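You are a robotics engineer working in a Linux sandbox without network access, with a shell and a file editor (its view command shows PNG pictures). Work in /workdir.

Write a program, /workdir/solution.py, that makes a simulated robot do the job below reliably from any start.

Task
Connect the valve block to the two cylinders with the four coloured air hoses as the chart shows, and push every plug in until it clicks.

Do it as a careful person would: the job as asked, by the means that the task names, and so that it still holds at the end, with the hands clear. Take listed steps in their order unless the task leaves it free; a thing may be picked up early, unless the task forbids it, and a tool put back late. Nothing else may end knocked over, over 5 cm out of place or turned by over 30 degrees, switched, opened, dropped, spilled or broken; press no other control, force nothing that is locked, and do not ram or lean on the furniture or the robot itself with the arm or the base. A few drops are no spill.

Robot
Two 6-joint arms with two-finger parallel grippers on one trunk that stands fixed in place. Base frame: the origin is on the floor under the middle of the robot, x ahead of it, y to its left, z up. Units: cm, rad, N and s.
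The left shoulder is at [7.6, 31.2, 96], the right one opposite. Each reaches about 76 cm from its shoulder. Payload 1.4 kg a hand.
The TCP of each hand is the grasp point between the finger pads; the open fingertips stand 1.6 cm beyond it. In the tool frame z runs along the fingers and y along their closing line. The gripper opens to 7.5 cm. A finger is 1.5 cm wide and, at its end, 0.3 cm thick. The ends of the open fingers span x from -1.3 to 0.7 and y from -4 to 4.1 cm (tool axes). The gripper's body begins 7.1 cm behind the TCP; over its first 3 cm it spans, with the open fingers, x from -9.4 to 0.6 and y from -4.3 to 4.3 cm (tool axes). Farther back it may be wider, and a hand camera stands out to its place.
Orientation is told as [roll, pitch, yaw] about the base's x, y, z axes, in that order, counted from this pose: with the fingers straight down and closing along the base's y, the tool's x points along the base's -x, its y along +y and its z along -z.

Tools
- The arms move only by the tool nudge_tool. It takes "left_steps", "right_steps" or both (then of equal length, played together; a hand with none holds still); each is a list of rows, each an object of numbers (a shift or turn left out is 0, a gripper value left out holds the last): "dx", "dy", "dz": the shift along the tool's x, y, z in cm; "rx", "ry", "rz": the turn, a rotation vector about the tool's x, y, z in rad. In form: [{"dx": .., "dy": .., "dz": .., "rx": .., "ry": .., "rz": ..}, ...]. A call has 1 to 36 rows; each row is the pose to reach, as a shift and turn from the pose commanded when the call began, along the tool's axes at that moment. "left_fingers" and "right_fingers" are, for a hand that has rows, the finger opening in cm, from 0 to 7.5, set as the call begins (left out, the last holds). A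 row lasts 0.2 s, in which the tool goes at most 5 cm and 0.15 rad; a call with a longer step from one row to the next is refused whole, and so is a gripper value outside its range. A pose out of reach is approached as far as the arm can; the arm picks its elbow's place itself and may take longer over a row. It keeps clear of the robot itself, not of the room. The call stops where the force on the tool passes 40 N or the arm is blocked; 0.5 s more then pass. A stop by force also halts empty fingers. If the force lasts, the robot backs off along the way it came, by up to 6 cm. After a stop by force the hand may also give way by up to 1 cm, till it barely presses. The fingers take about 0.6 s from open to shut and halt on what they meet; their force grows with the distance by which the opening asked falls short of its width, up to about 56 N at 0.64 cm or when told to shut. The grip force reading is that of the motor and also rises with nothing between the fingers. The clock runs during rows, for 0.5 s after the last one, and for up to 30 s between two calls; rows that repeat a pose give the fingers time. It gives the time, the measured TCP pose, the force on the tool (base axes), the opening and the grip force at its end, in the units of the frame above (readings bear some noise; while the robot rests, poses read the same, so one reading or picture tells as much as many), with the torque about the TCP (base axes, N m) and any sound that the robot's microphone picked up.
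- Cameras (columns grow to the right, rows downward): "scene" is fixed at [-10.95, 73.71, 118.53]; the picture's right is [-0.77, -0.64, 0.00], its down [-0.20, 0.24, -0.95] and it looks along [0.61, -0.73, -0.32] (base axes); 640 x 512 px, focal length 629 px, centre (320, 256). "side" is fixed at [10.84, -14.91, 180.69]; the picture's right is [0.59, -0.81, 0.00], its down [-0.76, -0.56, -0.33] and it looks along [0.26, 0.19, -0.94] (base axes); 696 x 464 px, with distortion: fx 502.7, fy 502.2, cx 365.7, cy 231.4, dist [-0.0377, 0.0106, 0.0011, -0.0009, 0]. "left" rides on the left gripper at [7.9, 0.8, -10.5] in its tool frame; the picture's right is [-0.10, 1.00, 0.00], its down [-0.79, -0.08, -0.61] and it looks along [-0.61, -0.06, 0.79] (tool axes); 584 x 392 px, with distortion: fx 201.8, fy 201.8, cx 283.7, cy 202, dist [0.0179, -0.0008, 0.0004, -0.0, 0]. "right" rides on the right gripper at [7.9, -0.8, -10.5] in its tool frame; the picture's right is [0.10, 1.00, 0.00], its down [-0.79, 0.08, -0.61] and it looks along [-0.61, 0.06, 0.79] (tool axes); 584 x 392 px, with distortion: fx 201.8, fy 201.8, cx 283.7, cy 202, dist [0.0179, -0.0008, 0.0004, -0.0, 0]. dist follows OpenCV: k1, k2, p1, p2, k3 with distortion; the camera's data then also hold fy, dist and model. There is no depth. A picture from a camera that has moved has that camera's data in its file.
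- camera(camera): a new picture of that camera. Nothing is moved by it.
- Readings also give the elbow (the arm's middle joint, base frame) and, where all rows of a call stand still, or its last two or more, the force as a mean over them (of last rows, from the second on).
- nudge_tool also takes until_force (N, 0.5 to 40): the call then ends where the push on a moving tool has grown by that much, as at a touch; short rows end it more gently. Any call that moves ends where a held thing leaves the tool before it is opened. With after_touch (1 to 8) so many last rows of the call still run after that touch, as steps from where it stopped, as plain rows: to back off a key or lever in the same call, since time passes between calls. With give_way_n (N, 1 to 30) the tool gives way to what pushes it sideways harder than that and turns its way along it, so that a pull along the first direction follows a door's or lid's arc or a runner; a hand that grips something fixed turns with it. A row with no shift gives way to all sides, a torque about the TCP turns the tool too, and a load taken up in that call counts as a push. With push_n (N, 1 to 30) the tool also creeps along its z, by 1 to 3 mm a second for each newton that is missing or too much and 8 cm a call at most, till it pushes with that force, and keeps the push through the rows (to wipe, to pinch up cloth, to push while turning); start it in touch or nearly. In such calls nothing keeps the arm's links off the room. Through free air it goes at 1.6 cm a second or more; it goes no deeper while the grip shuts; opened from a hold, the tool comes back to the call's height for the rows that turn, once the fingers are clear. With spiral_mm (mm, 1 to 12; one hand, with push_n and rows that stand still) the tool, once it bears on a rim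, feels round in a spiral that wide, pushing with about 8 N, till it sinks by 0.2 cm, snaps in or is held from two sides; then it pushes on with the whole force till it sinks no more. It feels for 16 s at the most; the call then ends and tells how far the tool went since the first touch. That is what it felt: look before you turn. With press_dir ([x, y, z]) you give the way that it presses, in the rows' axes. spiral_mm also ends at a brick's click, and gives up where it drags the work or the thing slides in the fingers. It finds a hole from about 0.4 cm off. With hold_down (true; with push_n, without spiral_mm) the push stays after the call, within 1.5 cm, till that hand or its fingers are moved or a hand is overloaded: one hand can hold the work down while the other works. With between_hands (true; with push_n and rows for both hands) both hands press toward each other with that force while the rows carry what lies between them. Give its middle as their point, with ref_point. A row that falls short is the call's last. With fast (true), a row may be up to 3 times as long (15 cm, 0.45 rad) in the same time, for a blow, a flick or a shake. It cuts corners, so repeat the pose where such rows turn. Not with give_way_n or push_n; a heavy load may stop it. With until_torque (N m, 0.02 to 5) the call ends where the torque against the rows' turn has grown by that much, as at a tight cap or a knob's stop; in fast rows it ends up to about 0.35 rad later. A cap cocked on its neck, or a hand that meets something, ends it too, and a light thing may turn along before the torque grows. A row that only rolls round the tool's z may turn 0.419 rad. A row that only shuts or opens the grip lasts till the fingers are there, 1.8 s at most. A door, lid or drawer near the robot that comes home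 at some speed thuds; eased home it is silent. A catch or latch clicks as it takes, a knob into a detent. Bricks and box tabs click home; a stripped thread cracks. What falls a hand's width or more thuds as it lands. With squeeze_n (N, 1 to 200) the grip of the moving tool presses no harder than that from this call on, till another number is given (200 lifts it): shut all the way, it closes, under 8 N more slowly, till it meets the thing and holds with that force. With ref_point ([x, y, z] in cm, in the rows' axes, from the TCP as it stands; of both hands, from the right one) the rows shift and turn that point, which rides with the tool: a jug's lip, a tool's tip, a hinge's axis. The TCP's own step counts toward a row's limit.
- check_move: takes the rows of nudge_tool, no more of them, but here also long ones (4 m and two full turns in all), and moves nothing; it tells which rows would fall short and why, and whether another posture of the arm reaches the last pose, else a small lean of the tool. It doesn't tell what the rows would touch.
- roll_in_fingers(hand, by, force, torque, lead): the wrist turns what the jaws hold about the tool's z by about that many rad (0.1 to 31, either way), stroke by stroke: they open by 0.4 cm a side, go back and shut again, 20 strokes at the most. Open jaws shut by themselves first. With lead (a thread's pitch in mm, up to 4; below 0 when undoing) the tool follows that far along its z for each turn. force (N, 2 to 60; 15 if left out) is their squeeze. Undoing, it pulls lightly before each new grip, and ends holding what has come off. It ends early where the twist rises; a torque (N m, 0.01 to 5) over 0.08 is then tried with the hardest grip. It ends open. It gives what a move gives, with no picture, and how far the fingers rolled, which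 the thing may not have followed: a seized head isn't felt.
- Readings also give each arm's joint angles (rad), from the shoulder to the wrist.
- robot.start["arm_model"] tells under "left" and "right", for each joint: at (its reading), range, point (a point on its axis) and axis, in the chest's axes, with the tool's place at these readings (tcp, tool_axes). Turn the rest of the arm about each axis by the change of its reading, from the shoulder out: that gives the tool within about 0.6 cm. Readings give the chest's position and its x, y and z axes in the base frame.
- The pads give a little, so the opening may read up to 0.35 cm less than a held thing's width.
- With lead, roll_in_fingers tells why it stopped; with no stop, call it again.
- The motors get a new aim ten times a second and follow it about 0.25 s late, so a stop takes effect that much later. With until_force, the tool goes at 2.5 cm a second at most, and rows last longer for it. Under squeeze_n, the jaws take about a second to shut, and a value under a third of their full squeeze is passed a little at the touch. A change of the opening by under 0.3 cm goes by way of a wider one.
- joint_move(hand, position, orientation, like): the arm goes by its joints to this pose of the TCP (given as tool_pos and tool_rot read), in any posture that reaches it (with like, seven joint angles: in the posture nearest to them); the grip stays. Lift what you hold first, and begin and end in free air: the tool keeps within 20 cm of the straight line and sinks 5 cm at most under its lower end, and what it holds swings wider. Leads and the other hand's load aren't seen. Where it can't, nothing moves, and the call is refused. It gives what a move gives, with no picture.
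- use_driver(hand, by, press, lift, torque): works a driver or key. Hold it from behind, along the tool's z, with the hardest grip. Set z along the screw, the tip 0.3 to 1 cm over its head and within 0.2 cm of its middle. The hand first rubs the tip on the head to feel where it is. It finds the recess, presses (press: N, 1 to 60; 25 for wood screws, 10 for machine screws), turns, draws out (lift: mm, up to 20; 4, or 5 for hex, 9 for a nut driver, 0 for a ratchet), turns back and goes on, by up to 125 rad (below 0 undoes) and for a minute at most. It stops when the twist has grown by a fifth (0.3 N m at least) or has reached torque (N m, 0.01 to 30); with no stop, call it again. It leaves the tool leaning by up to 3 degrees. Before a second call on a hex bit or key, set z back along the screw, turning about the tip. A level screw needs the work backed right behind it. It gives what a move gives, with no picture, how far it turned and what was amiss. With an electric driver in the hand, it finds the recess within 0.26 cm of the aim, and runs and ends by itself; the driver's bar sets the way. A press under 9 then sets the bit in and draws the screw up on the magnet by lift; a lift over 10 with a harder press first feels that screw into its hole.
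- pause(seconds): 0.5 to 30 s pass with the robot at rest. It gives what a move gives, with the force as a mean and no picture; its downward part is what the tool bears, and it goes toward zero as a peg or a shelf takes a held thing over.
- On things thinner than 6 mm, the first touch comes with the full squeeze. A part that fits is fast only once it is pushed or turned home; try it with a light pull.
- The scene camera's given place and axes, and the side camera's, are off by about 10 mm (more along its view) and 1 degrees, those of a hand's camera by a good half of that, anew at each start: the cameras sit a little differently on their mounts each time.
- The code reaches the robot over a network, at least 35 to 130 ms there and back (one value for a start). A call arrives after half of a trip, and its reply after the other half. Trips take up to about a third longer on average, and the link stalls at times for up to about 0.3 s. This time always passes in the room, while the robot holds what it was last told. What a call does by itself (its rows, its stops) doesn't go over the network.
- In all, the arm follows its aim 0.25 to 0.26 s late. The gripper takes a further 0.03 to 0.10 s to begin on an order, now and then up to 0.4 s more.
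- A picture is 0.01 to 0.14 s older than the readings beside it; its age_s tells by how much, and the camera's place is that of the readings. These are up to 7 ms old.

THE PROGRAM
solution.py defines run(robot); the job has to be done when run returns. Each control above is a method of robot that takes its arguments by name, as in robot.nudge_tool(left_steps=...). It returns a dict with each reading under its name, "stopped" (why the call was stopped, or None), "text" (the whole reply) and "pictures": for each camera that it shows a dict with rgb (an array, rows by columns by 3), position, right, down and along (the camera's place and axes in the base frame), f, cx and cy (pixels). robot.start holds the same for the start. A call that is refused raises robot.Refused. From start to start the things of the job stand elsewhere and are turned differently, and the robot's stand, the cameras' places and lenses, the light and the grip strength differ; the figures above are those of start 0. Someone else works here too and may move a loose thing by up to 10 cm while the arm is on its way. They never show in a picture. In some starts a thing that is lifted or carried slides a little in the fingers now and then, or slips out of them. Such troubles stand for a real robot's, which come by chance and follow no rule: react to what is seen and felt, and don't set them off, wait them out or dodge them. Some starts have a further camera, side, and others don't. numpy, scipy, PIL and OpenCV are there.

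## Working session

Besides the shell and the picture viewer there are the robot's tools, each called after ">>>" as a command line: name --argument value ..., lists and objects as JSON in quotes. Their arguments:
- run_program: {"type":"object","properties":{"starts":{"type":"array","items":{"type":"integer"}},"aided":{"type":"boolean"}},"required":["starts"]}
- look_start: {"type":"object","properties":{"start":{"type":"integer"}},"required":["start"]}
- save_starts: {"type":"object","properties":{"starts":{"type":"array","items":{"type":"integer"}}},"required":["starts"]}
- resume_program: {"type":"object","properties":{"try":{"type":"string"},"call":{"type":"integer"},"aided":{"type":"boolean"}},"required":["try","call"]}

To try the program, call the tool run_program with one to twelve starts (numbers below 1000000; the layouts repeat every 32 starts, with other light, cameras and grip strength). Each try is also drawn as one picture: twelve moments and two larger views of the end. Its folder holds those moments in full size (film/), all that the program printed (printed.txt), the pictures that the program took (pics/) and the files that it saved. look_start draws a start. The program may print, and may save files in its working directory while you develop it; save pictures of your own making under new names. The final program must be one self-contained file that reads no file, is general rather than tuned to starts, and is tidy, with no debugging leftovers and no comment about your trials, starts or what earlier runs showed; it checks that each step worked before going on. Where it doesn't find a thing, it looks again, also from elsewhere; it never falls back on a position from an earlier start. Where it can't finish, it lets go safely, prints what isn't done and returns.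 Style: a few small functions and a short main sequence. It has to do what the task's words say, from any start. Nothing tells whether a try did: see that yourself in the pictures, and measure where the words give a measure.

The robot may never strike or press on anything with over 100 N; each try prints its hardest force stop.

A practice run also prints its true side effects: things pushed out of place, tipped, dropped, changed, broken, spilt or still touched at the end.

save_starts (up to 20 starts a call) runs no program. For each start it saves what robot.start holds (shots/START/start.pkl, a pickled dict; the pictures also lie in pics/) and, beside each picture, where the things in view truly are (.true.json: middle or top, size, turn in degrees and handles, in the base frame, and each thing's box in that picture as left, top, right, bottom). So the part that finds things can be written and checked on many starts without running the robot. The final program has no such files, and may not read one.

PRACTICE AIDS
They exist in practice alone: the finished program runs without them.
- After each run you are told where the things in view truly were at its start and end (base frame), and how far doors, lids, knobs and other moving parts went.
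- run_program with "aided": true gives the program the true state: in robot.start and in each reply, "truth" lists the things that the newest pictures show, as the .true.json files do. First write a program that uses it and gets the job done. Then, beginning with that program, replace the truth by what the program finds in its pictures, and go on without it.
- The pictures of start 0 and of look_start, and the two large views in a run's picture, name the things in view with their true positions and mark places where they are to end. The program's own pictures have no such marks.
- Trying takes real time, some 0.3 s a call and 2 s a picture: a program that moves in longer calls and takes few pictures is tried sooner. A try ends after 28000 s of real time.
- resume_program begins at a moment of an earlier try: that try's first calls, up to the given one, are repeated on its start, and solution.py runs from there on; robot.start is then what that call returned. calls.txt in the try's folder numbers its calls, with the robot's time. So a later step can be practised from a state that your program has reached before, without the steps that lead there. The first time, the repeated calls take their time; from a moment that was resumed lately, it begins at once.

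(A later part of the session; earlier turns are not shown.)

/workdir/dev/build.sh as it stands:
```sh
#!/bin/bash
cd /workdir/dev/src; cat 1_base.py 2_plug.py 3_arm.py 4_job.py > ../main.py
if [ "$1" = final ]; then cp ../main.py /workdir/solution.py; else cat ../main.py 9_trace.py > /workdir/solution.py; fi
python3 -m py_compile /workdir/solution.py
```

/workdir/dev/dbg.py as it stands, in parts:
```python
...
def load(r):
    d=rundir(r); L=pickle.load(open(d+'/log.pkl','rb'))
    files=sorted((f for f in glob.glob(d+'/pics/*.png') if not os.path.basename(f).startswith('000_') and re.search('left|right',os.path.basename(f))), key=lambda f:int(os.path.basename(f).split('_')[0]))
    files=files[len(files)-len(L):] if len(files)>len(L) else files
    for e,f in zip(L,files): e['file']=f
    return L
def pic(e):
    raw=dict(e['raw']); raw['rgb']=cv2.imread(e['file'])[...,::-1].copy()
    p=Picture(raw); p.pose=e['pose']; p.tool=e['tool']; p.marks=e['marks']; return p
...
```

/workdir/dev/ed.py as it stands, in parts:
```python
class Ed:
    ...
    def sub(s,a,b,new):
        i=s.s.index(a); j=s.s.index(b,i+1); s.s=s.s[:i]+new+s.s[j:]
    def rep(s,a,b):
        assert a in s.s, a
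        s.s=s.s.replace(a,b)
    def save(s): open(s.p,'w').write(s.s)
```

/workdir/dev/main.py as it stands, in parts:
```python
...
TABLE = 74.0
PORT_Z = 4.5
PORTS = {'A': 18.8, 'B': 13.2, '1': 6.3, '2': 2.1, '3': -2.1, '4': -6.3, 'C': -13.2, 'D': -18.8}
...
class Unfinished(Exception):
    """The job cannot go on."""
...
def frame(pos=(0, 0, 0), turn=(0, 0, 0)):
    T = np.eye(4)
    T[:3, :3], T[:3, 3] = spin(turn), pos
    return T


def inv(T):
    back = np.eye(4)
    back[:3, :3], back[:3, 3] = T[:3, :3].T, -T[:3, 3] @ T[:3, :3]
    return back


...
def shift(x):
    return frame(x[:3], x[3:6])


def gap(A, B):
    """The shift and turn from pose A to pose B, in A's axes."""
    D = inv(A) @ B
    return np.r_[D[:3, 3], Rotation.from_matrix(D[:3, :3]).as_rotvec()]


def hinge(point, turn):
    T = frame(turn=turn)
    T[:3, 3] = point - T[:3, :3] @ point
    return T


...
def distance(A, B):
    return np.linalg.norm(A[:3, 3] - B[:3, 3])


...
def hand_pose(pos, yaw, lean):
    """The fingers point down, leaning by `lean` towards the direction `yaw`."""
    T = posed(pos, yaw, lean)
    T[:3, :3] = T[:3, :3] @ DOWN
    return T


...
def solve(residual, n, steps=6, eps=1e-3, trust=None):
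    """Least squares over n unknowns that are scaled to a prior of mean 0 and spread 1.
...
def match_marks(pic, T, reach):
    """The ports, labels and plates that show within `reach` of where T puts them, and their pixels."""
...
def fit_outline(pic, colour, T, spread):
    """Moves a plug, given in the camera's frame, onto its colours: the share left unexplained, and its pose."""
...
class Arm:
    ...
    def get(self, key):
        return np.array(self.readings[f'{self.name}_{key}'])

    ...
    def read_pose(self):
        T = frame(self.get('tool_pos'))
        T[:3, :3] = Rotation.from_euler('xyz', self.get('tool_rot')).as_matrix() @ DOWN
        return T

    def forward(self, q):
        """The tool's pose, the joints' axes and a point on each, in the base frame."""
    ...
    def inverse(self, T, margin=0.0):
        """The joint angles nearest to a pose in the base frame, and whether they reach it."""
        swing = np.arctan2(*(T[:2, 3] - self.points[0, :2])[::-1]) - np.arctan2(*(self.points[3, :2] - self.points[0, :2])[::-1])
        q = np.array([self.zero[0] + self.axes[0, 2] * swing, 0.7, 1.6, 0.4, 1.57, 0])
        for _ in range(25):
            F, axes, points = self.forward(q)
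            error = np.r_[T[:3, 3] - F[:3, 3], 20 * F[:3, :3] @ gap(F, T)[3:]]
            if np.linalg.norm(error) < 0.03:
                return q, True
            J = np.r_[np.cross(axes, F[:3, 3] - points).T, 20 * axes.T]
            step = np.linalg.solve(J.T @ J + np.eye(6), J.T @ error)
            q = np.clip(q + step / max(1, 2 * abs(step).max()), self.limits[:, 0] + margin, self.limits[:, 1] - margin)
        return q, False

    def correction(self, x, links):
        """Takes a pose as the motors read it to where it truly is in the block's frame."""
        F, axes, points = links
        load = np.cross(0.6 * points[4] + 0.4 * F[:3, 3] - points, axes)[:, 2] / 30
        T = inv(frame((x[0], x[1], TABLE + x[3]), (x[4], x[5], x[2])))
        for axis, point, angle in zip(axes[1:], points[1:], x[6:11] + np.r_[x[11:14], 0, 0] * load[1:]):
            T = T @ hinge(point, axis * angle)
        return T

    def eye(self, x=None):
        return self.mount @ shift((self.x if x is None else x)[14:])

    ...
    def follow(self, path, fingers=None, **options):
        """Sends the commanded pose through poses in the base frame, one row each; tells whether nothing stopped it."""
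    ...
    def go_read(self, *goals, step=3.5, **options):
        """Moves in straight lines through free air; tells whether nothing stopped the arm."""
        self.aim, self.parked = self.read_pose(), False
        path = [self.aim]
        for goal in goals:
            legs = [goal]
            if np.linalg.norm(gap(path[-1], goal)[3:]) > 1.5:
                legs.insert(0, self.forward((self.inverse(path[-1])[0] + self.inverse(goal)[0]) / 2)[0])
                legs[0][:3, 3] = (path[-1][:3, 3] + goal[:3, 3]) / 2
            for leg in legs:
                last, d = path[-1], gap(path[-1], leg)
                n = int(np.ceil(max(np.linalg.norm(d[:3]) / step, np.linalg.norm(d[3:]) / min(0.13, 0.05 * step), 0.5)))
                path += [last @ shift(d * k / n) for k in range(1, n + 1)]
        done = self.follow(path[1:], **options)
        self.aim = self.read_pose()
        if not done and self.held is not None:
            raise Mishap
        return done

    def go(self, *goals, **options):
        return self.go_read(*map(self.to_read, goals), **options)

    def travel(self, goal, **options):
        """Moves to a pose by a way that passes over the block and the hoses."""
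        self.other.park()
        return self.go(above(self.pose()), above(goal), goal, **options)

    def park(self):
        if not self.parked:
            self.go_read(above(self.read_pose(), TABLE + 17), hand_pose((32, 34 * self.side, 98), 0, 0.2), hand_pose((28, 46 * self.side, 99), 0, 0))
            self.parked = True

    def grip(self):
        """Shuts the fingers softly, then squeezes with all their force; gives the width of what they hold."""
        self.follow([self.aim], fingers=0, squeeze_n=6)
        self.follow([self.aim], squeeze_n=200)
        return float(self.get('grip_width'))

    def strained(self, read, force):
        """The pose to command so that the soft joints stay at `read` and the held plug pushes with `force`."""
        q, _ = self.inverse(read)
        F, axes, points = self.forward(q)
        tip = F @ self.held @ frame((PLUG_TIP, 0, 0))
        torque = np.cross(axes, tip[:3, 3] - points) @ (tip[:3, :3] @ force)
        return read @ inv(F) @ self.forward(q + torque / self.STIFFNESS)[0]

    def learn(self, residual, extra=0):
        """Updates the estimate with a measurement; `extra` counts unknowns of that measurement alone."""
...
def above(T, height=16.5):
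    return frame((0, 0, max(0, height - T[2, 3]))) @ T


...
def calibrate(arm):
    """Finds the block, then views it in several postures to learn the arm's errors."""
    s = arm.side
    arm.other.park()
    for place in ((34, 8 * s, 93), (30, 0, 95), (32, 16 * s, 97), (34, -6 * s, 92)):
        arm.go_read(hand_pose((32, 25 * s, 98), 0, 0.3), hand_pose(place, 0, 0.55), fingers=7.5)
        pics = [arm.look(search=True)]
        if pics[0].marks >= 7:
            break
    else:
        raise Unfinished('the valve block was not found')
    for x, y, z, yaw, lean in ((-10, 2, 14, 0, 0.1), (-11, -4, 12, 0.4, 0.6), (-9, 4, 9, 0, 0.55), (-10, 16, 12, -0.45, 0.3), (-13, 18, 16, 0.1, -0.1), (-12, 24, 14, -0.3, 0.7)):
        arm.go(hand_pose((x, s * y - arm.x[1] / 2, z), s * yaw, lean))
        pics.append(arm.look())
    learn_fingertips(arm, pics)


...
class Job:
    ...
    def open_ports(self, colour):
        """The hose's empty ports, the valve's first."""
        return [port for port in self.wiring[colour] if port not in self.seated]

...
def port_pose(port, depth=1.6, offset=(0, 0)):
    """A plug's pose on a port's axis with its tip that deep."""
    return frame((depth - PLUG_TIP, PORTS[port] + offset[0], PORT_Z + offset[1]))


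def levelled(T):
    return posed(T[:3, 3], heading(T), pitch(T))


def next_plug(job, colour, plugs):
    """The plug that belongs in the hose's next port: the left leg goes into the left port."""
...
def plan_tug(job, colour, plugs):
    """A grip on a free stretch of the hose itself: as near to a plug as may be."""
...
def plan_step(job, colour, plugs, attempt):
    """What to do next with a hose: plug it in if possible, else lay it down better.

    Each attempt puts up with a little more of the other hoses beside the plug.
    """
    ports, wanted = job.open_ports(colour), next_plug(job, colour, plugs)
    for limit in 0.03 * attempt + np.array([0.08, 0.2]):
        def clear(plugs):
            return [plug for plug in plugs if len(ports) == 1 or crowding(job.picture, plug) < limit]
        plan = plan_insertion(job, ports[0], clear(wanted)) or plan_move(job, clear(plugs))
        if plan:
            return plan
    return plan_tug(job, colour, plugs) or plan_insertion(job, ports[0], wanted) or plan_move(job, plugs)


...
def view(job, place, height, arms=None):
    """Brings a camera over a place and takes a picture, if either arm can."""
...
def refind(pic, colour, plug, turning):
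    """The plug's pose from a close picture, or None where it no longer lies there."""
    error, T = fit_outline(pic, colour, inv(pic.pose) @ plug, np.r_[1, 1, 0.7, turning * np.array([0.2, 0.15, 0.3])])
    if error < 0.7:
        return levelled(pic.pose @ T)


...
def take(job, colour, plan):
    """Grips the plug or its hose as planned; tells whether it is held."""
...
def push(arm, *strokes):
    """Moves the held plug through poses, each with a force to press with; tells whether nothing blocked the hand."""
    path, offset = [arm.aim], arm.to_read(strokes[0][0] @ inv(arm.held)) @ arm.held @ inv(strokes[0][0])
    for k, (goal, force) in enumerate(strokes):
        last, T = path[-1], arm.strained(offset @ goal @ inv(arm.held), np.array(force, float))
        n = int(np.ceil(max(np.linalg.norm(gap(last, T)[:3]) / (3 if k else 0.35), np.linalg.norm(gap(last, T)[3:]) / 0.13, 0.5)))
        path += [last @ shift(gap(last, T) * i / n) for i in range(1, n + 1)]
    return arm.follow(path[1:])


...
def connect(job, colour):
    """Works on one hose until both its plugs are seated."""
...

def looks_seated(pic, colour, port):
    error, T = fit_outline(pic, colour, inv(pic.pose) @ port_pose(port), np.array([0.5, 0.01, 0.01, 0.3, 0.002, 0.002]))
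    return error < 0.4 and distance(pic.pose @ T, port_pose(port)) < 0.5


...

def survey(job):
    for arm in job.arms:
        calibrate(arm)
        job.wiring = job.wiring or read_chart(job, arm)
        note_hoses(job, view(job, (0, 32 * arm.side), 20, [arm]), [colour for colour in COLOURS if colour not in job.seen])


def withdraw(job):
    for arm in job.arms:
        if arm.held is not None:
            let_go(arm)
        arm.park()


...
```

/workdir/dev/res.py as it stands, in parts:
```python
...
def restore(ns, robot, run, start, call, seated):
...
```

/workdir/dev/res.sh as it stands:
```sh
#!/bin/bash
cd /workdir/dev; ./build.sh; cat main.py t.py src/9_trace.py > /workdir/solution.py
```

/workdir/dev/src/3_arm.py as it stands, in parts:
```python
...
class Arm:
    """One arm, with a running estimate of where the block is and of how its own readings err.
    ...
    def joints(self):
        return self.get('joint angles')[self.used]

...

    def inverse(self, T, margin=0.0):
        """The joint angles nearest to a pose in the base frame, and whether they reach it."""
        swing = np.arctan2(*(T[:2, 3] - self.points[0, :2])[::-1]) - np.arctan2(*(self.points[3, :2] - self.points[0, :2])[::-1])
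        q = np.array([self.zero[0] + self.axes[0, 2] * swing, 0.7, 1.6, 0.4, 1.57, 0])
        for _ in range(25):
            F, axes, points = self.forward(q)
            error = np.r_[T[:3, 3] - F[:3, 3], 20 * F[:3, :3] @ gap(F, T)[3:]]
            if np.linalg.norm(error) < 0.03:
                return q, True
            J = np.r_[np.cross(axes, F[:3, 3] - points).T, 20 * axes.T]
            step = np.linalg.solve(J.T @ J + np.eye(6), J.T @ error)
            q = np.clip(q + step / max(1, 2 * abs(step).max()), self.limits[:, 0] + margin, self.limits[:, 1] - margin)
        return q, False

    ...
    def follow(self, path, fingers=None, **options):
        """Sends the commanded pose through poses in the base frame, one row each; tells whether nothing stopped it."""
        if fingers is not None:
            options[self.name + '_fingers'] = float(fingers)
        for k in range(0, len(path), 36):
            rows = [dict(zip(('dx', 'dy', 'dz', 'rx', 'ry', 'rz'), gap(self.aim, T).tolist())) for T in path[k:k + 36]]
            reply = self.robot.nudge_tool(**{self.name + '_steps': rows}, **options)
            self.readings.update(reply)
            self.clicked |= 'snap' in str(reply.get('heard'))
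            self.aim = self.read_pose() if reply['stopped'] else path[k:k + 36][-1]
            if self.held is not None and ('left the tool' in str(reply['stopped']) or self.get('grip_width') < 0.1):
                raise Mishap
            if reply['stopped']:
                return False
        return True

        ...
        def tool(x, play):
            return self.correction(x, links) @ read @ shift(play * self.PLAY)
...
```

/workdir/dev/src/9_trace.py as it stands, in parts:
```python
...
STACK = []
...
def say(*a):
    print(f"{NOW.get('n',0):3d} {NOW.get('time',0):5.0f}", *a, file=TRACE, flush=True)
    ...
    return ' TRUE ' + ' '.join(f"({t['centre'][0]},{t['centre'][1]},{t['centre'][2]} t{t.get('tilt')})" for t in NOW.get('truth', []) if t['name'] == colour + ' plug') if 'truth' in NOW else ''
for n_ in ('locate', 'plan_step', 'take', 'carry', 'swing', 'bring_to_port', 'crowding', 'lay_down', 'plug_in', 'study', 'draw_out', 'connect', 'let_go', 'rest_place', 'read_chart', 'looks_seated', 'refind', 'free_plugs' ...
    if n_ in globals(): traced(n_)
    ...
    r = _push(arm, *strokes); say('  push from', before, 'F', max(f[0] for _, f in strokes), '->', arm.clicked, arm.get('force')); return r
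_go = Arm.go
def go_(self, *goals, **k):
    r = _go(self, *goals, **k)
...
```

View /workdir/dev/out/a.png

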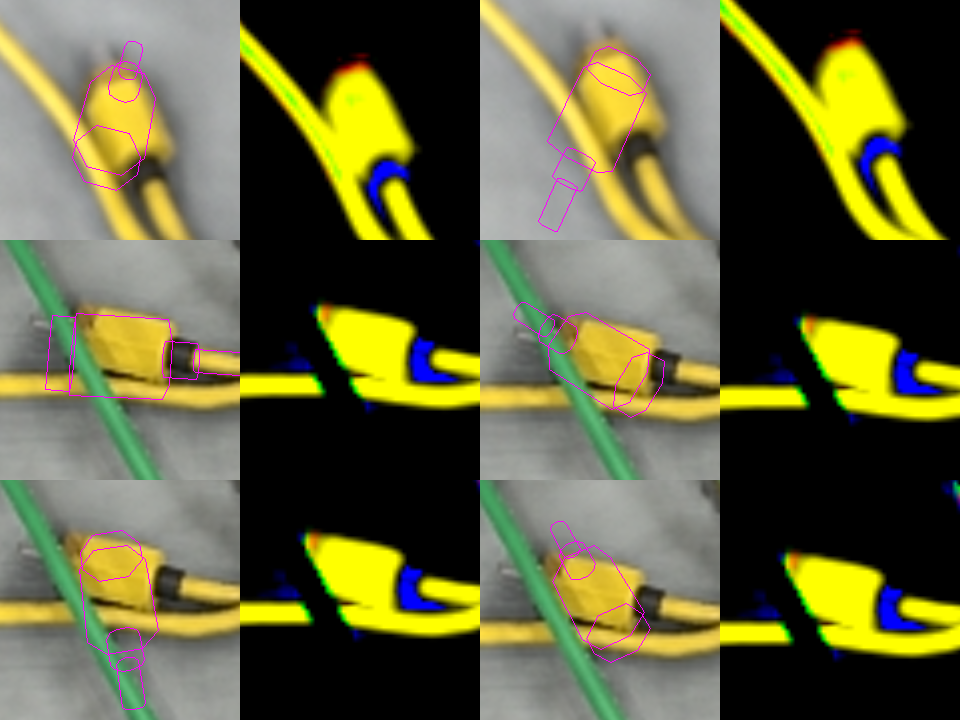

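```bash
cd /workdir/dev; cat ed.py; cat > q.py <<'E'
from ed import Ed
e=Ed('1_base.py')
e.rep('''def hinge(point, turn):''','''def between(A, B, step, turn):
    """Poses on the straight way from A to B, at most `step` and `turn` apart; the last one is B."""
    d = gap(A, B)
    n = int(np.ceil(max(np.linalg.norm(d[:3]) / step, np.linalg.norm(d[3:]) / turn, 0.5)))
    return [A @ shift(d * k / n) for k in range(1, n + 1)]


def hinge(point, turn):''')
e.save()
e=Ed('3_arm.py')
e.rep('''        for _ in range(25):
            F, axes''','''        low, high = self.limits[:, 0] + margin, self.limits[:, 1] - margin
        for _ in range(25):
            F, axes''')
e.rep('''            step = np.linalg.solve(J.T @ J + np.eye(6), J.T @ error)
            q = np.clip(q + step / max(1, 2 * abs(step).max()), self.limits[:, 0] + margin, self.limits[:, 1] - margin)
        return q, False
''','''            J[:, np.where(J.T @ error < 0, q <= low, q >= high)] = 0
            step = np.linalg.solve(J.T @ J + np.eye(6), J.T @ error)
            q = np.clip(q + step / max(1, 2 * abs(step).max()), low, high)
        return q, False

    def within_reach(self, T):
        """A pose in the base frame, or else the nearest one that the arm can take."""
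        q, reached = self.inverse(T)
        return T if reached else self.forward(q)[0]
''')
e.sub('''        """Moves in straight lines through free air''','''        done = self.follow(path[1:]''','''        """Moves through free air, as straight as the arm's reach allows; tells whether nothing stopped it."""
        self.aim, self.parked = self.read_pose(), False
        corners, path = [self.aim], [self.aim]
        for goal in goals:
            if np.linalg.norm(gap(corners[-1], goal)[3:]) > 1.5:
                corners.append(self.halfway(corners[-1], goal))
            corners.append(goal)
        for A, B in zip(corners, corners[1:]):
            for T in between(A, B, step, min(0.13, 0.05 * step)):
                path += between(path[-1], self.within_reach(T), 4.5, 0.14)
''')
e.rep('''    def correction(self, x, links):''','''    def halfway(self, A, B):
        """The pose between two others, turned the way round that the joints allow."""
        T = self.forward((self.inverse(A)[0] + self.inverse(B)[0]) / 2)[0]
        T[:3, 3] = (A[:3, 3] + B[:3, 3]) / 2
        return T

    def correction(self, x, links):''')
e.rep('''        self.other.park()
        return self.go(above''','''        self.other.make_way()
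        return self.go(above''')
e.sub('''    def park(self):''','''    def grip(self):''','''    def park(self):
        """Takes the hand up and out to its own side."""
        way, rest = hand_pose((32, 34 * self.side, 98), 0, 0.2), hand_pose((28, 46 * self.side, 99), 0, 0)
        for _ in range(3):
            if not self.parked:
                self.go_read(above(self.read_pose(), TABLE + 17), way, rest)
                self.parked = distance(self.read_pose(), rest) < 8

    def make_way(self):
        self.park()
        if not self.parked:
            raise Unfinished(f'the {self.name} arm cannot get out of the way')

''')
e.rep("    arm.other.park()\n","    arm.other.make_way()\n")
e.save()
e=Ed('4_job.py')
e.rep('''        last, T = path[-1], arm.strained(offset @ goal @ inv(arm.held), np.array(force, float))
        n = int(np.ceil(max(np.linalg.norm(gap(last, T)[:3]) / (3 if k else 0.35), np.linalg.norm(gap(last, T)[3:]) / 0.13, 0.5)))
        path += [last @ shift(gap(last, T) * i / n) for i in range(1, n + 1)]
''','''        T = arm.strained(offset @ goal @ inv(arm.held), np.array(force, float))
        path += between(path[-1], T, 3 if k else 0.35, 0.13)
''')
e.rep('''    """The plug's pose from a close picture, or None where it no longer lies there."""''','''    """The plug's pose from a close picture: as before where it is partly hidden, None where it is gone."""''')
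e.rep('''    if error < 0.7:
        return levelled(pic.pose @ T)
''','''    if error < 0.42:
        return levelled(pic.pose @ T)
    return plug if error < 0.7 else None
''')
e.rep('''    Each attempt puts up with a little more of the other hoses beside the plug.
    """
    ports, wanted = job.open_ports(colour), next_plug(job, colour, plugs)
''','''    Each attempt puts up with a little more of the other hoses beside the plug, and a plug that
    escapes three times in a row is pulled elsewhere by its hose.
    """
    ports, wanted = job.open_ports(colour), next_plug(job, colour, plugs)
    if len(job.failed) % 4 == 3 and (plan := plan_tug(job, colour, plugs)):
        return plan
''')
e.sub('''def looks_seated(''','''def survey(job):''','''def depth_seen(pic, colour, port):
    """How much deeper than home a plug is seen in a port: -inf if the port shows empty, None if it is hidden."""
    if any(mark[1] == PORTS[port] and mark[2] == PORT_Z for mark in match_marks(pic, inv(pic.pose), 0.5)[0]):
        return -np.inf
    error, T = fit_outline(pic, colour, inv(pic.pose) @ port_pose(port), np.array([0.5, 0.01, 0.01, 0.3, 0.002, 0.002]))
    off = gap(port_pose(port), pic.pose @ T)
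    if error < 0.4 and np.linalg.norm(off[1:3]) < 0.4:
        return off[0]


def inspect(job):
    """Looks at the seated plugs, and counts a port as open again whose plug is seen to have come out."""
    depths = {(colour, port): [] for colour, ports in job.wiring.items() for port in ports if port in job.seated}
    for y in (10, -10, 0, 18, -18, 6, -6):
        doubtful = [key for key, seen in depths.items() if max(seen, default=-1) < -0.6]
        if any(abs(PORTS[port] - y) < 12 for _, port in doubtful) and (pic := view(job, (0, y), 18)):
            for colour, port in doubtful:
                if (depth := depth_seen(pic, colour, port)) is not None:
                    depths[colour, port].append(depth)
    for (_, port), seen in depths.items():
        if max(seen, default=0) < -0.6:
            job.seated.remove(port)


''')
e.save()
e=Ed('9_trace.py')
e.rep("'looks_seated'","'depth_seen'")
e.rep("            return r\n        return g\n_run","            if 'out of reach' in r.get('text', ''): say('   !! SHORT', STACK[-1:], [l[:6] + l[56:] for l in r['text'].splitlines() if 'out of reach' in l][0][:150])\n            return r\n        return g\n_run")
e.save()
E
python3 q.py; ./build.sh; python3 --version; git diff --stat 2>/dev/null; diff keep/v5.py main.py | head -150
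```

```text
class Ed:
    def __init__(s,n): s.p='/workdir/dev/src/'+n; s.s=open(s.p).read()
    def sub(s,a,b,new):
        i=s.s.index(a); j=s.s.index(b,i+1); s.s=s.s[:i]+new+s.s[j:]
    def rep(s,a,b):
        assert a in s.s, a
        s.s=s.s.replace(a,b)
    def save(s): open(s.p,'w').write(s.s)
Python 3.13.15
63a64,70
> def between(A, B, step, turn):
>     """Poses on the straight way from A to B, at most `step` and `turn` apart; the last one is B."""
>     d = gap(A, B)
>     n = int(np.ceil(max(np.linalg.norm(d[:3]) / step, np.linalg.norm(d[3:]) / turn, 0.5)))
>     return [A @ shift(d * k / n) for k in range(1, n + 1)]
> 
> 
528a536
>         low, high = self.limits[:, 0] + margin, self.limits[:, 1] - margin
534a543
>             J[:, np.where(J.T @ error < 0, q <= low, q >= high)] = 0
536c545
<             q = np.clip(q + step / max(1, 2 * abs(step).max()), self.limits[:, 0] + margin, self.limits[:, 1] - margin)
---
>             q = np.clip(q + step / max(1, 2 * abs(step).max()), low, high)
538a548,558
>     def within_reach(self, T):
>         """A pose in the base frame, or else the nearest one that the arm can take."""
>         q, reached = self.inverse(T)
>         return T if reached else self.forward(q)[0]
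> 
>     def halfway(self, A, B):
>         """The pose between two others, turned the way round that the joints allow."""
>         T = self.forward((self.inverse(A)[0] + self.inverse(B)[0]) / 2)[0]
>         T[:3, 3] = (A[:3, 3] + B[:3, 3]) / 2
>         return T
> 
585c605
<         """Moves in straight lines through free air; tells whether nothing stopped the arm."""
---
>         """Moves through free air, as straight as the arm's reach allows; tells whether nothing stopped it."""
587c607
<         path = [self.aim]
---
>         corners, path = [self.aim], [self.aim]
589,596c609,614
<             legs = [goal]
<             if np.linalg.norm(gap(path[-1], goal)[3:]) > 1.5:
<                 legs.insert(0, self.forward((self.inverse(path[-1])[0] + self.inverse(goal)[0]) / 2)[0])
<                 legs[0][:3, 3] = (path[-1][:3, 3] + goal[:3, 3]) / 2
<             for leg in legs:
<                 last, d = path[-1], gap(path[-1], leg)
<                 n = int(np.ceil(max(np.linalg.norm(d[:3]) / step, np.linalg.norm(d[3:]) / min(0.13, 0.05 * step), 0.5)))
<                 path += [last @ shift(d * k / n) for k in range(1, n + 1)]
---
>             if np.linalg.norm(gap(corners[-1], goal)[3:]) > 1.5:
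>                 corners.append(self.halfway(corners[-1], goal))
>             corners.append(goal)
>         for A, B in zip(corners, corners[1:]):
>             for T in between(A, B, step, min(0.13, 0.05 * step)):
>                 path += between(path[-1], self.within_reach(T), 4.5, 0.14)
608c626
<         self.other.park()
---
>         self.other.make_way()
611a630,638
>         """Takes the hand up and out to its own side."""
>         way, rest = hand_pose((32, 34 * self.side, 98), 0, 0.2), hand_pose((28, 46 * self.side, 99), 0, 0)
>         for _ in range(3):
>             if not self.parked:
>                 self.go_read(above(self.read_pose(), TABLE + 17), way, rest)
>                 self.parked = distance(self.read_pose(), rest) < 8
> 
>     def make_way(self):
>         self.park()
613,614c640
<             self.go_read(above(self.read_pose(), TABLE + 17), hand_pose((32, 34 * self.side, 98), 0, 0.2), hand_pose((28, 46 * self.side, 99), 0, 0))
<             self.parked = True
---
>             raise Unfinished(f'the {self.name} arm cannot get out of the way')
687c713
<     arm.other.park()
---
>     arm.other.make_way()
823c849,850
<     Each attempt puts up with a little more of the other hoses beside the plug.
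---
>     Each attempt puts up with a little more of the other hoses beside the plug, and a plug that
>     escapes three times in a row is pulled elsewhere by its hose.
825a853,854
>     if len(job.failed) % 4 == 3 and (plan := plan_tug(job, colour, plugs)):
>         return plan
926c955
<     """The plug's pose from a close picture, or None where it no longer lies there."""
---
>     """The plug's pose from a close picture: as before where it is partly hidden, None where it is gone."""
928c957
<     if error < 0.7:
---
>     if error < 0.42:
929a959
>     return plug if error < 0.7 else None
1089,1091c1119,1120
<         last, T = path[-1], arm.strained(offset @ goal @ inv(arm.held), np.array(force, float))
<         n = int(np.ceil(max(np.linalg.norm(gap(last, T)[:3]) / (3 if k else 0.35), np.linalg.norm(gap(last, T)[3:]) / 0.13, 0.5)))
<         path += [last @ shift(gap(last, T) * i / n) for i in range(1, n + 1)]
---
>         T = arm.strained(offset @ goal @ inv(arm.held), np.array(force, float))
>         path += between(path[-1], T, 3 if k else 0.35, 0.13)
1220c1249,1252
< def looks_seated(pic, colour, port):
---
> def depth_seen(pic, colour, port):
>     """How much deeper than home a plug is seen in a port: -inf if the port shows empty, None if it is hidden."""
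>     if any(mark[1] == PORTS[port] and mark[2] == PORT_Z for mark in match_marks(pic, inv(pic.pose), 0.5)[0]):
>         return -np.inf
1222c1254,1256
<     return error < 0.4 and distance(pic.pose @ T, port_pose(port)) < 0.5
---
>     off = gap(port_pose(port), pic.pose @ T)
>     if error < 0.4 and np.linalg.norm(off[1:3]) < 0.4:
>         return off[0]
1226,1233c1260,1270
<     """Takes the ports whose plugs are no longer seen in them off the list of seated ones."""
<     doubtful = [(colour, port) for colour, ports in job.wiring.items() for port in ports if port in job.seated]
<     for y in (10, -10, 0, 18, -18):
<         if any(abs(PORTS[port] - y) < 12 for _, port in doubtful):
<             pic = view(job, (0, y), 18)
<             doubtful = [(colour, port) for colour, port in doubtful if not (pic and looks_seated(pic, colour, port))]
<     for _, port in doubtful:
<         job.seated.remove(port)
---
>     """Looks at the seated plugs, and counts a port as open again whose plug is seen to have come out."""
>     depths = {(colour, port): [] for colour, ports in job.wiring.items() for port in ports if port in job.seated}
>     for y in (10, -10, 0, 18, -18, 6, -6):
>         doubtful = [key for key, seen in depths.items() if max(seen, default=-1) < -0.6]
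>         if any(abs(PORTS[port] - y) < 12 for _, port in doubtful) and (pic := view(job, (0, y), 18)):
>             for colour, port in doubtful:
>                 if (depth := depth_seen(pic, colour, port)) is not None:
>                     depths[colour, port].append(depth)
>     for (_, port), seen in depths.items():
>         if max(seen, default=0) < -0.6:
>             job.seated.remove(port)
```

```bash
cd /workdir/dev; cat > q.py <<'E'
from ed import Ed
e=Ed('3_arm.py')
e.sub('''    def inverse(self, T, margin=0.0):''','''        low, high''','''    def posture(self, T):
        """Rough joint angles for a pose in the base frame."""
        there, here = (np.arctan2(*(point - self.points[0])[1::-1]) for point in (T[:3, 3], self.points[3]))
        return np.array([self.zero[0] + self.axes[0, 2] * (there - here), 0.7, 1.6, 0.4, 1.57, 0])

    def inverse(self, T, margin=0.0, near=None):
        """The joint angles that come nearest to a pose in the base frame, and whether they reach it."""
        q = self.posture(T) if near is None else near
''')
e.sub('''    def within_reach(self, T):''','''    def halfway''','''    def within_reach(self, poses):
        """A way through poses in the base frame; those that the arm cannot take give way to the nearest that it can."""
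        q, path = self.joints(), [self.read_pose()]
        for T in poses:
            q, reached = self.inverse(T, near=q)
            path += between(path[-1], T if reached else self.forward(q)[0], 4.5, 0.14)
        return path[1:]

''')
e.sub('''        corners, path = [self.aim]''','''        self.aim = self.read_pose()
        if not done''','''        corners = [self.aim]
        for goal in goals:
            if np.linalg.norm(gap(corners[-1], goal)[3:]) > 1.5:
                corners.append(self.halfway(corners[-1], goal))
            corners.append(goal)
        poses = [T for A, B in zip(corners, corners[1:]) for T in between(A, B, step, min(0.13, 0.05 * step))]
        done = self.follow(self.within_reach(poses), **options)
''')
e.save()
e=Ed('9_trace.py')
e.rep("_go = Arm.go\n","""_wr = Arm.within_reach
def wr_(self, poses):
    path = _wr(self, poses)
    dev = max((min((np.linalg.norm(gap(T, P) * [1, 1, 1, 20, 20, 20]), k) for P in path) for k, T in enumerate(poses)))
    if dev[0] > 2: say('   ~~ bent', STACK[-1:], self.name, f'{dev[0]:.1f} row {dev[1]}/{len(poses)}', np.round(poses[dev[1]][:3, 3], 0), 'end', np.round(gap(poses[-1], path[-1]), 2))
    return path
Arm.within_reach = wr_
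_go = Arm.go
""")
e.save()
E
python3 q.py; ./build.sh; cat > q.py <<'E'
from dbg import *
W={'1':'red','B':'red','2':'yellow','D':'yellow','3':'blue','A':'blue','4':'green','C':'green'}
D=[];none=0
for d in sorted(glob.glob('/workdir/runs/03[13]_start*')):
    r=tuple(map(int,re.findall(r'(\d+)_start(\d+)',d)[0]))
    if r in ((31,17),(33,55)): continue
    for e in load(r):
        if e['stack'][-1:]==['inspect']:
            p=pic(e)
            for port in PORTS:
                v=depth_seen(p,W[port],port)
                if v is None: none+=1
                else:
                    D.append(v)
                    if abs(v)>0.45: print(r,e['n'],port,round(v,2),p.tool[:3,3])
print(len(D),none,np.percentile(D,[0,2,50,98,100]))
E
python3 q.py
cat > t.py <<'E'
import sys; sys.path.insert(0, '/workdir/dev'); import res
def run(robot):
    job = res.restore(globals(), robot, 33, 58, 244, '2D3A1B')
    job.arms[0].parked = False
    job.seen['green'] = np.array([-9, -5.])
    connect(job, 'green'); inspect(job); withdraw(job); print(job.seated)
E
./res.sh
```

```text
(33, 58) 457 4 -inf [-16.33 -15.01  20.86]
(33, 58) 457 C -inf [-16.33 -15.01  20.86]
(33, 58) 459 4 -inf [-16.3  -14.98  20.84]
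(33, 58) 459 C -inf [-16.3  -14.98  20.84]
(33, 58) 462 4 -inf [-13.74  -1.92  14.46]
(33, 58) 462 C -inf [-13.74  -1.92  14.46]
205 11 [ nan  nan 0.03 0.07 0.09]
numpy/lib/_function_base_impl.py:4671: RuntimeWarning: invalid value encountered in subtract
  diff_b_a = subtract(b, a)
```

>>> resume_program --try "033_start58" --call 244 --aided true

```text
start 58: the program ran to its end; ended at 528 s after 83 calls; force stops 0; side effects: none; picture: runs/036_start58/film.png
truly, at the start (base frame, cm): red air hose middle [46.6, -54.5, 74.4]; red plug middle [56.6, -47.5, 74.9], turned 21.0 degrees; red plug middle [58.8, -53.3, 74.9], turned 21.0 degrees; yellow air hose middle [57.4, 19.2, 74.4]; yellow plug middle [69.6, 19.3, 74.9], turned -14.0 degrees; yellow plug middle [68.1, 13.3, 74.9], turned -12.0 degrees; blue air hose middle [44.1, -41.4, 74.4]; blue plug middle [54.9, -35.7, 74.9], turned 12.0 degrees; blue plug middle [56.3, -41.7, 74.9], turned 16.0 degrees; green air hose middle [45.5, 33.3, 74.4]; green plug middle [57.7, 32.0, 74.9], turned -21.0 degrees; green plug middle [55.6, 26.2, 74.9], turned -19.0 degrees
truly, at the end (base frame, cm): red air hose middle [35.2, -2.3, 76.7]; red plug middle [46.9, 1.2, 78.5], turned 32.0 degrees; red plug middle [46.9, -5.7, 78.5], turned 23.0 degrees; yellow air hose middle [36.3, -20.3, 76.3]; yellow plug middle [46.9, -9.9, 78.5], turned 30.0 degrees; yellow plug middle [46.9, -30.8, 78.5], turned -15.0 degrees; blue air hose middle [36.2, -3.6, 76.7]; blue plug middle [46.9, 6.8, 78.5], turned -79.0 degrees; blue plug middle [46.9, -14.1, 78.5], turned 31.0 degrees; green air hose middle [35.2, -21.8, 76.5]; green plug middle [46.9, -18.3, 78.5], turned -11.0 degrees; green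 plug middle [46.9, -25.2, 78.5], turned -58.0 degrees
['2', 'D', '3', 'A', '1', 'B', '4', 'C']
real 171 cpu 13
```

```bash
cd /workdir; grep -v "free_plugs\|crowding\|study\|plan_step\|refind\|measure_held\|tip_in\|push from" runs/036_start58/trace.txt | cut -c1-170
```

```text
  4   404  locate  green -> [pic0/10 [<-10.0 -2.5 1.00 y10 p-6> <-7.9 -8.8 0.89 y6 p-0>]] 
 13   414  take  green Plan(right <-7.9 -8.8 0.89 y6 p-0> lean 0.30 turn False at -0.3,0.0 None) -> True 
 14   416  draw_out  Plan(right <-7.9 -8.8 0.89 y6 p-0> lean 0.30 turn False at -0.3,0.0 None) -> None 
 14   416   rest_place  green right <-0.3 0.0 0.70 y180 p-17> None -> <-4.0 -31.0 1.10 y0 p0> 
 18   429   swing right <-4.3 -31.0 6.00 y180 p-17> -31.00 -> None 
 19   431  lay_down  green right <-0.3 0.0 0.70 y180 p-17> None -> None 
 21   434  let_go right -> None 
 23   436  locate  green -> [pic4/7 [<-4.1 -21.8 0.93 y13 p-1> <-3.8 -31.1 0.92 y0 p-2>]] 
 33   445  take  green Plan(right <-4.1 -21.8 0.93 y13 p-1> lean 0.75 turn False at -0.5,0.0 4) -> True 
 34   447  draw_out  Plan(right <-4.1 -21.8 0.93 y13 p-1> lean 0.75 turn False at -0.5,0.0 4) -> None 
 38   460   swing right <-8.2 -6.4 12.00 y-180 p-44> -4.20 -> None 
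 40   465  bring_to_port  green right 4 -> True 
 50   480    !! ['plug_in'] None snap
 50   480  plug_in  green right 4 -> True 
 52   483  let_go right -> None 
 54   486  locate  green -> [pic13/10 [<-3.9 -13.5 0.87 y-13 p0>]] 
 64   495  take  green Plan(right <-3.9 -13.5 0.87 y-13 p0> lean 0.65 turn False at -0.5,0.0 C) -> True 
 65   498  draw_out  Plan(right <-3.9 -13.5 0.87 y-13 p0> lean 0.65 turn False at -0.5,0.0 C) -> None 
 66   500   carry right <-8.3 -13.2 6.24 y180 p-38> -> None 
 66   500  bring_to_port  green right C -> True 
 76   516    !! ['plug_in'] None snap
 76   516  plug_in  green right C -> True 
 78   519  let_go right -> None 
 78   519 connect  green -> None 
 80   522  depth_seen pic21/10 red 1 -> -0.02 
 80   522  depth_seen pic21/10 red B -> 0.06 
 80   522  depth_seen pic21/10 yellow 2 -> -0.03 
 80   522  depth_seen pic21/10 yellow D -> None 
 80   522  depth_seen pic21/10 blue 3 -> 0.02 
 80   522  depth_seen pic21/10 blue A -> 0.06 
 80   522  depth_seen pic21/10 green 4 -> 0.01 
 80   522  depth_seen pic21/10 green C -> 0.02 
 82   525  depth_seen pic22/10 yellow D -> 0.01 
 82   525 inspect  -> None 
```

```bash
cd /workdir/dev; ./build.sh; cp main.py keep/v6.py; for f in src/[1-4]*.py; do awk -v f=$f 'length>120{print f":"NR": "length": "$0}' $f; done | cut -c1-200; python3 -m pyflakes main.py 2>&1 | head; python3 -m black --version; python3 - <<'E'
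import ast
t=ast.parse(open('/workdir/dev/main.py').read())
print([n.name for n in ast.walk(t) if isinstance(n,ast.FunctionDef) and not ast.get_docstring(n)])
print(sorted([(n.end_lineno-n.lineno+1,n.name) for n in ast.walk(t) if isinstance(n,ast.FunctionDef)])[-12:])
E
```

```text
src/1_base.py:144: 123:         flat = np.stack([x * g + 2 * p1 * x * y + p2 * (r + 2 * x * x), y * g + p1 * (r + 2 * y * y) + 2 * p2 * x * y], -1)
src/1_base.py:169: 121:             maps[name] = like * np.clip(2 * chroma / np.maximum(peak, 0.1) - 0.5, 0, 1) * np.clip(peak / 0.1 - 0.5, 0, 1)
src/1_base.py:175: 124:         return {colour: cv2.dilate(np.max([self.maps[name] for name in COLOURS if name != colour], axis=0), np.ones((3, 3)))
src/1_base.py:185: 141: BODIES = (('CLAMP', 16, 5.0, 4.2, (0.27, 0.27, 0.27)), ('VALVES', 0, 8.9, 4.5, (1.0, 1.0, 1.0)), ('LIFT', -16, 5.0, 2.5, (0.33, 0.58, 0.64)))
src/1_base.py:201: 124:         ink = cv2.putText(np.zeros((120, 100 * len(text)), np.uint8), text, (10, 100), cv2.FONT_HERSHEY_SIMPLEX, 3, 255, 12)
src/1_base.py:233: 131:     face, grid, blurred = cv2.GaussianBlur(draw_face(2), (0, 0), 0.5), face_grid(2, 20, 12), cv2.GaussianBlur(pic.rgb, (0, 0), 1.3)
src/1_base.py:239: 135:                 _, score, _, (u, v) = cv2.minMaxLoc(cv2.matchTemplate(pic.sample(apply(T, grid), blurred), face, cv2.TM_CCOEFF_NORMED))
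src/1_base.py:259: 132:             seen.append((0, y - (u + summit(*scores[v, u - 1:u + 2]) - n) / 10, z - (v + summit(*scores[v - 1:v + 2, u]) - n) / 10))
src/1_base.py:270: 132:         z, _ = solve(lambda z: (pic.pixels(apply(shift(z * spread) @ guess, marks)) - pixels) / (0.4 + reach / 2), 6, 15, trust=1.5)
src/1_base.py:284: 121:         shares = np.array([np.full(y.shape, 0.3)] + [pic.sample(points, pic.maps[colour]) * paper for colour in COLOURS])
src/1_base.py:292: 121:     """Each colour's two ports. The chart draws the ports in a row, in the order of the block, with a line under each."""
src/1_base.py:293: 122:     votes = Counter(row for row in chart_rows(pic) if sorted(row) == sorted(2 * COLOURS)).most_common(2) + [(None, 0)] * 2
src/2_plug.py:9: 133:          for back, front, radius, sides in ((1.2, 1.8, 0.92, 6), (-1.2, 1.2, 1.02, 6), (-2.0, -1.2, 0.47, 10), (-3.2, -2.0, 0.3, 8))]
src/2_plug.py:90: 143:     profile = sum(pick_up(pic.rgb, (pixels + k * along)[:, None] + steps[:, None] * normals[:, None], cv2.INTER_CUBIC) for k in (-1, 0, 1)) / 3
src/2_plug.py:107: 136:         T = start @ shift(spread * solve(lambda z: errors(start @ shift(z * spread))[:, None] / (0.2 * reach), 6, 10, trust=weights)[0])
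src/2_plug.py:173: 126:         own, over = (pic.sample(apply(inv(pic.pose) @ T, line)[None], pic.maps[colour])[0] > 0.5 for colour in (lower, upper))
src/2_plug.py:182: 124:     return clutter(pic, cv2.fillConvexPoly(pic.others[None].copy(), cv2.convexHull(outline.astype(np.int32)), 0), plug, 1.3)
src/3_arm.py:10: 140:     SPREAD = np.r_[20, 20, 0.3, 0.4, 0.005, 0.005, 0.012, 0.012, 0.05, 0.035, 0.06, 0.004, 0.004, 0.006, 0.5, 0.5, 1.0, 0.007, 0.007, 0.007]
src/3_arm.py:201: 133:             play = self.learn(lambda x, play: (pic.pixels(apply(inv(tool(x, play) @ self.eye(x)), marks)) - pixels).ravel() / 0.4, 6)
src/3_arm.py:245: 178:     for x, y, z, yaw, lean in ((-10, 2, 14, 0, 0.1), (-11, -4, 12, 0.4, 0.6), (-9, 4, 9, 0, 0.55), (-10, 16, 12, -0.45, 0.3), (-13, 18, 16, 0.1, -0.1), (-12, 24, 14, -0.3, 0.7))
src/4_job.py:26: 133:         boxes = [(-0.3, 6.5, 0, 21.4, 8.4), (0.3, 6.5, 0, 19.5, 13), (16, 45, 0, 26, 8), (20, 45, 0, 26, 29), (-99, 99, 0, 99, -0.2)]
src/4_job.py:27: 124:         boxes += [box for port in self.seated for box in ((-3.1, 0, PORTS[port], 1.0, 5.4), (-6, 0, PORTS[port], 0.5, 4.8))]
src/4_job.py:29: 130:         return max(np.min([x - x0, x1 - x, half - abs(y - middle), top - z], axis=0).max() for x0, x1, middle, half, top in boxes)
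src/4_job.py:38: 134:         return sum(np.linalg.norm(gap(T, tried) * [1, 1, 1, 4, 4, 4]) < 1.2 for tried in self.failed) < 2 and self.fits(arm, T, slack)
src/4_job.py:45: 137:     fingers = [np.c_[0.7 + a * (front - 0.7), b * (opening / 2 + thick), z] for a in np.linspace(0, 1, 5) for b in np.linspace(-1, 1, 7)]
src/4_job.py:85: 126:     grips = [grip_for(lean, 0, back, aside) for aside in (0, 0.3, -0.3) for back in (0.1, 0.4) for lean in (0.65, 0.75, 0.58)]
src/4_job.py:109: 124:             cost, ahead = distance(wish, point) + abs(gap(plug, point)[1]) + abs(gap(point, plug)[1]), distance(plug, point)
src/4_job.py:110: 135:         seated_leg = any(abs(point[1, 3] - PORTS[port]) < 3 and point[0, 3] > -14 for port in job.wiring[colour] if port in job.seated)
src/4_job.py:112: 125:         options += [(cost + 5 * abs(turn), point @ frame((ahead, 0, 0.4)), ahead, turn) for turn in TURNS[:6] if ahead > 3.4]
src/4_job.py:148: 122:               for dx in (0, -3, 4, 8) for dy in np.arange(-12, 12.1, 1.5) for yaw in (0, -0.5, 0.5, -1.1, 1.1, -1.7, 1.7)]
src/4_job.py:151: 121:         under, beside = (clutter(job.picture, job.picture.others[colour], place, *band) for band in ((0, 3.2), (3.2, 9)))
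src/4_job.py:152: 126:         return np.hypot(*(place[:2, 3] - target)) + 8 * abs(heading(place)) + 60 * under + 80 * beside * (abs(target[1]) > 22)
src/4_job.py:154: 131:               if (place @ grip)[0, 3] > -19 and abs(place[1, 3]) < 50 and job.overlap(apply(place, ring(4, 1, 6) * [1, 2, 1])) < 0]
src/4_job.py:156: 123:         if job.fits(arm, place @ grip) and (not picky or any(job.fits(taker, place @ grip_for(0.65)) for taker in takers)):
src/4_job.py:174: 138:     return [plug for k, plug in enumerate(plugs) if all(distance(plug, surer) > 1.7 for surer in plugs[:k])][:len(job.open_ports(colour))]
src/4_job.py:344: 133:     arm.go(above(arm.pose(), 8), aloft(arm, min(x, 10), y, 30, 1.2), aloft(arm, min(x, 6), y, 51, 1.75), aloft(arm, -5, y, 51, 1.75))
src/4_job.py:351: 123:     """Lays the held plug on a free spot. A hose held far from its plug is kept low, as the plug's weight would kink it."""
src/4_job.py:412: 142:         if depth in (-2.8, -1.3) and (tip_in_port(arm, colour, port) is None or not job.fits(arm, port_pose(port) @ inv(arm.held), 0.7, 1.9)):
src/4_job.py:425: 140:         push(arm, *[(port_pose(port, 1.2, tip[1:]) @ hinge(np.array([2.8, 0, 0]), (0, tilt, 0)), (force, 0, 0)) for tilt, force in strokes])
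src/4_job.py:433: 122:     stir = [(port_pose(port, 0.4, (dy, 0)), (4, 1.5 * np.sin(a), 1.5 * np.cos(a))) for a in np.arange(10) * 2 * np.pi / 5]
src/4_job.py:434: 138:     return push(arm, (port_pose(port, 1.0, (dy, dz)), (0, 0, 0)), *stir, *[(port_pose(port, 0.8, (dy, 0)), (f, 0, 0)) for f in (5, 5, 1)])
src/4_job.py:486: 126:     plan = plan_move(job, [plug for plug in outer_first if crowding(job.picture, plug) < 0.08]) or plan_move(job, outer_first)
src/4_job.py:551: 123:         note_hoses(job, view(job, (0, 32 * arm.side), 20, [arm]), [colour for colour in COLOURS if colour not in job.seen])
python3.13: No module named pyflakes
['spin', 'frame', 'inv', 'apply', 'shift', 'hinge', 'heading', 'pitch', 'distance', 'posed', 'unit', 'pick_up', 'face_grid', 'summit', 'ring', 'cover', 'misfit', 'inside_plug', 'above', 'find_fingertip', 'levelled', 'nearest_first', 'reaches_port', 'note_hoses', 'let_go', 'read_chart', 'survey', 'withdraw', 'run', '__init__', 'at', 'plate', 'write', 'residual', '__init__', 'get', 'joints', 'read_pose', 'eye', 'pose', 'reaches', 'go', 'make_way', 'project', '__init__', 'cost', 'errors', 'tool', 'clear']
[(16, 'deliver'), (16, 'plan_step'), (16, 'solve'), (16, 'take'), (17, 'locate'), (17, 'look'), (17, 'measure_held'), (18, 'plan_tug'), (20, 'connect'), (21, 'rest_place'), (23, 'bring_to_port'), (29, 'draw_face')]
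python3.13: No module named black
```

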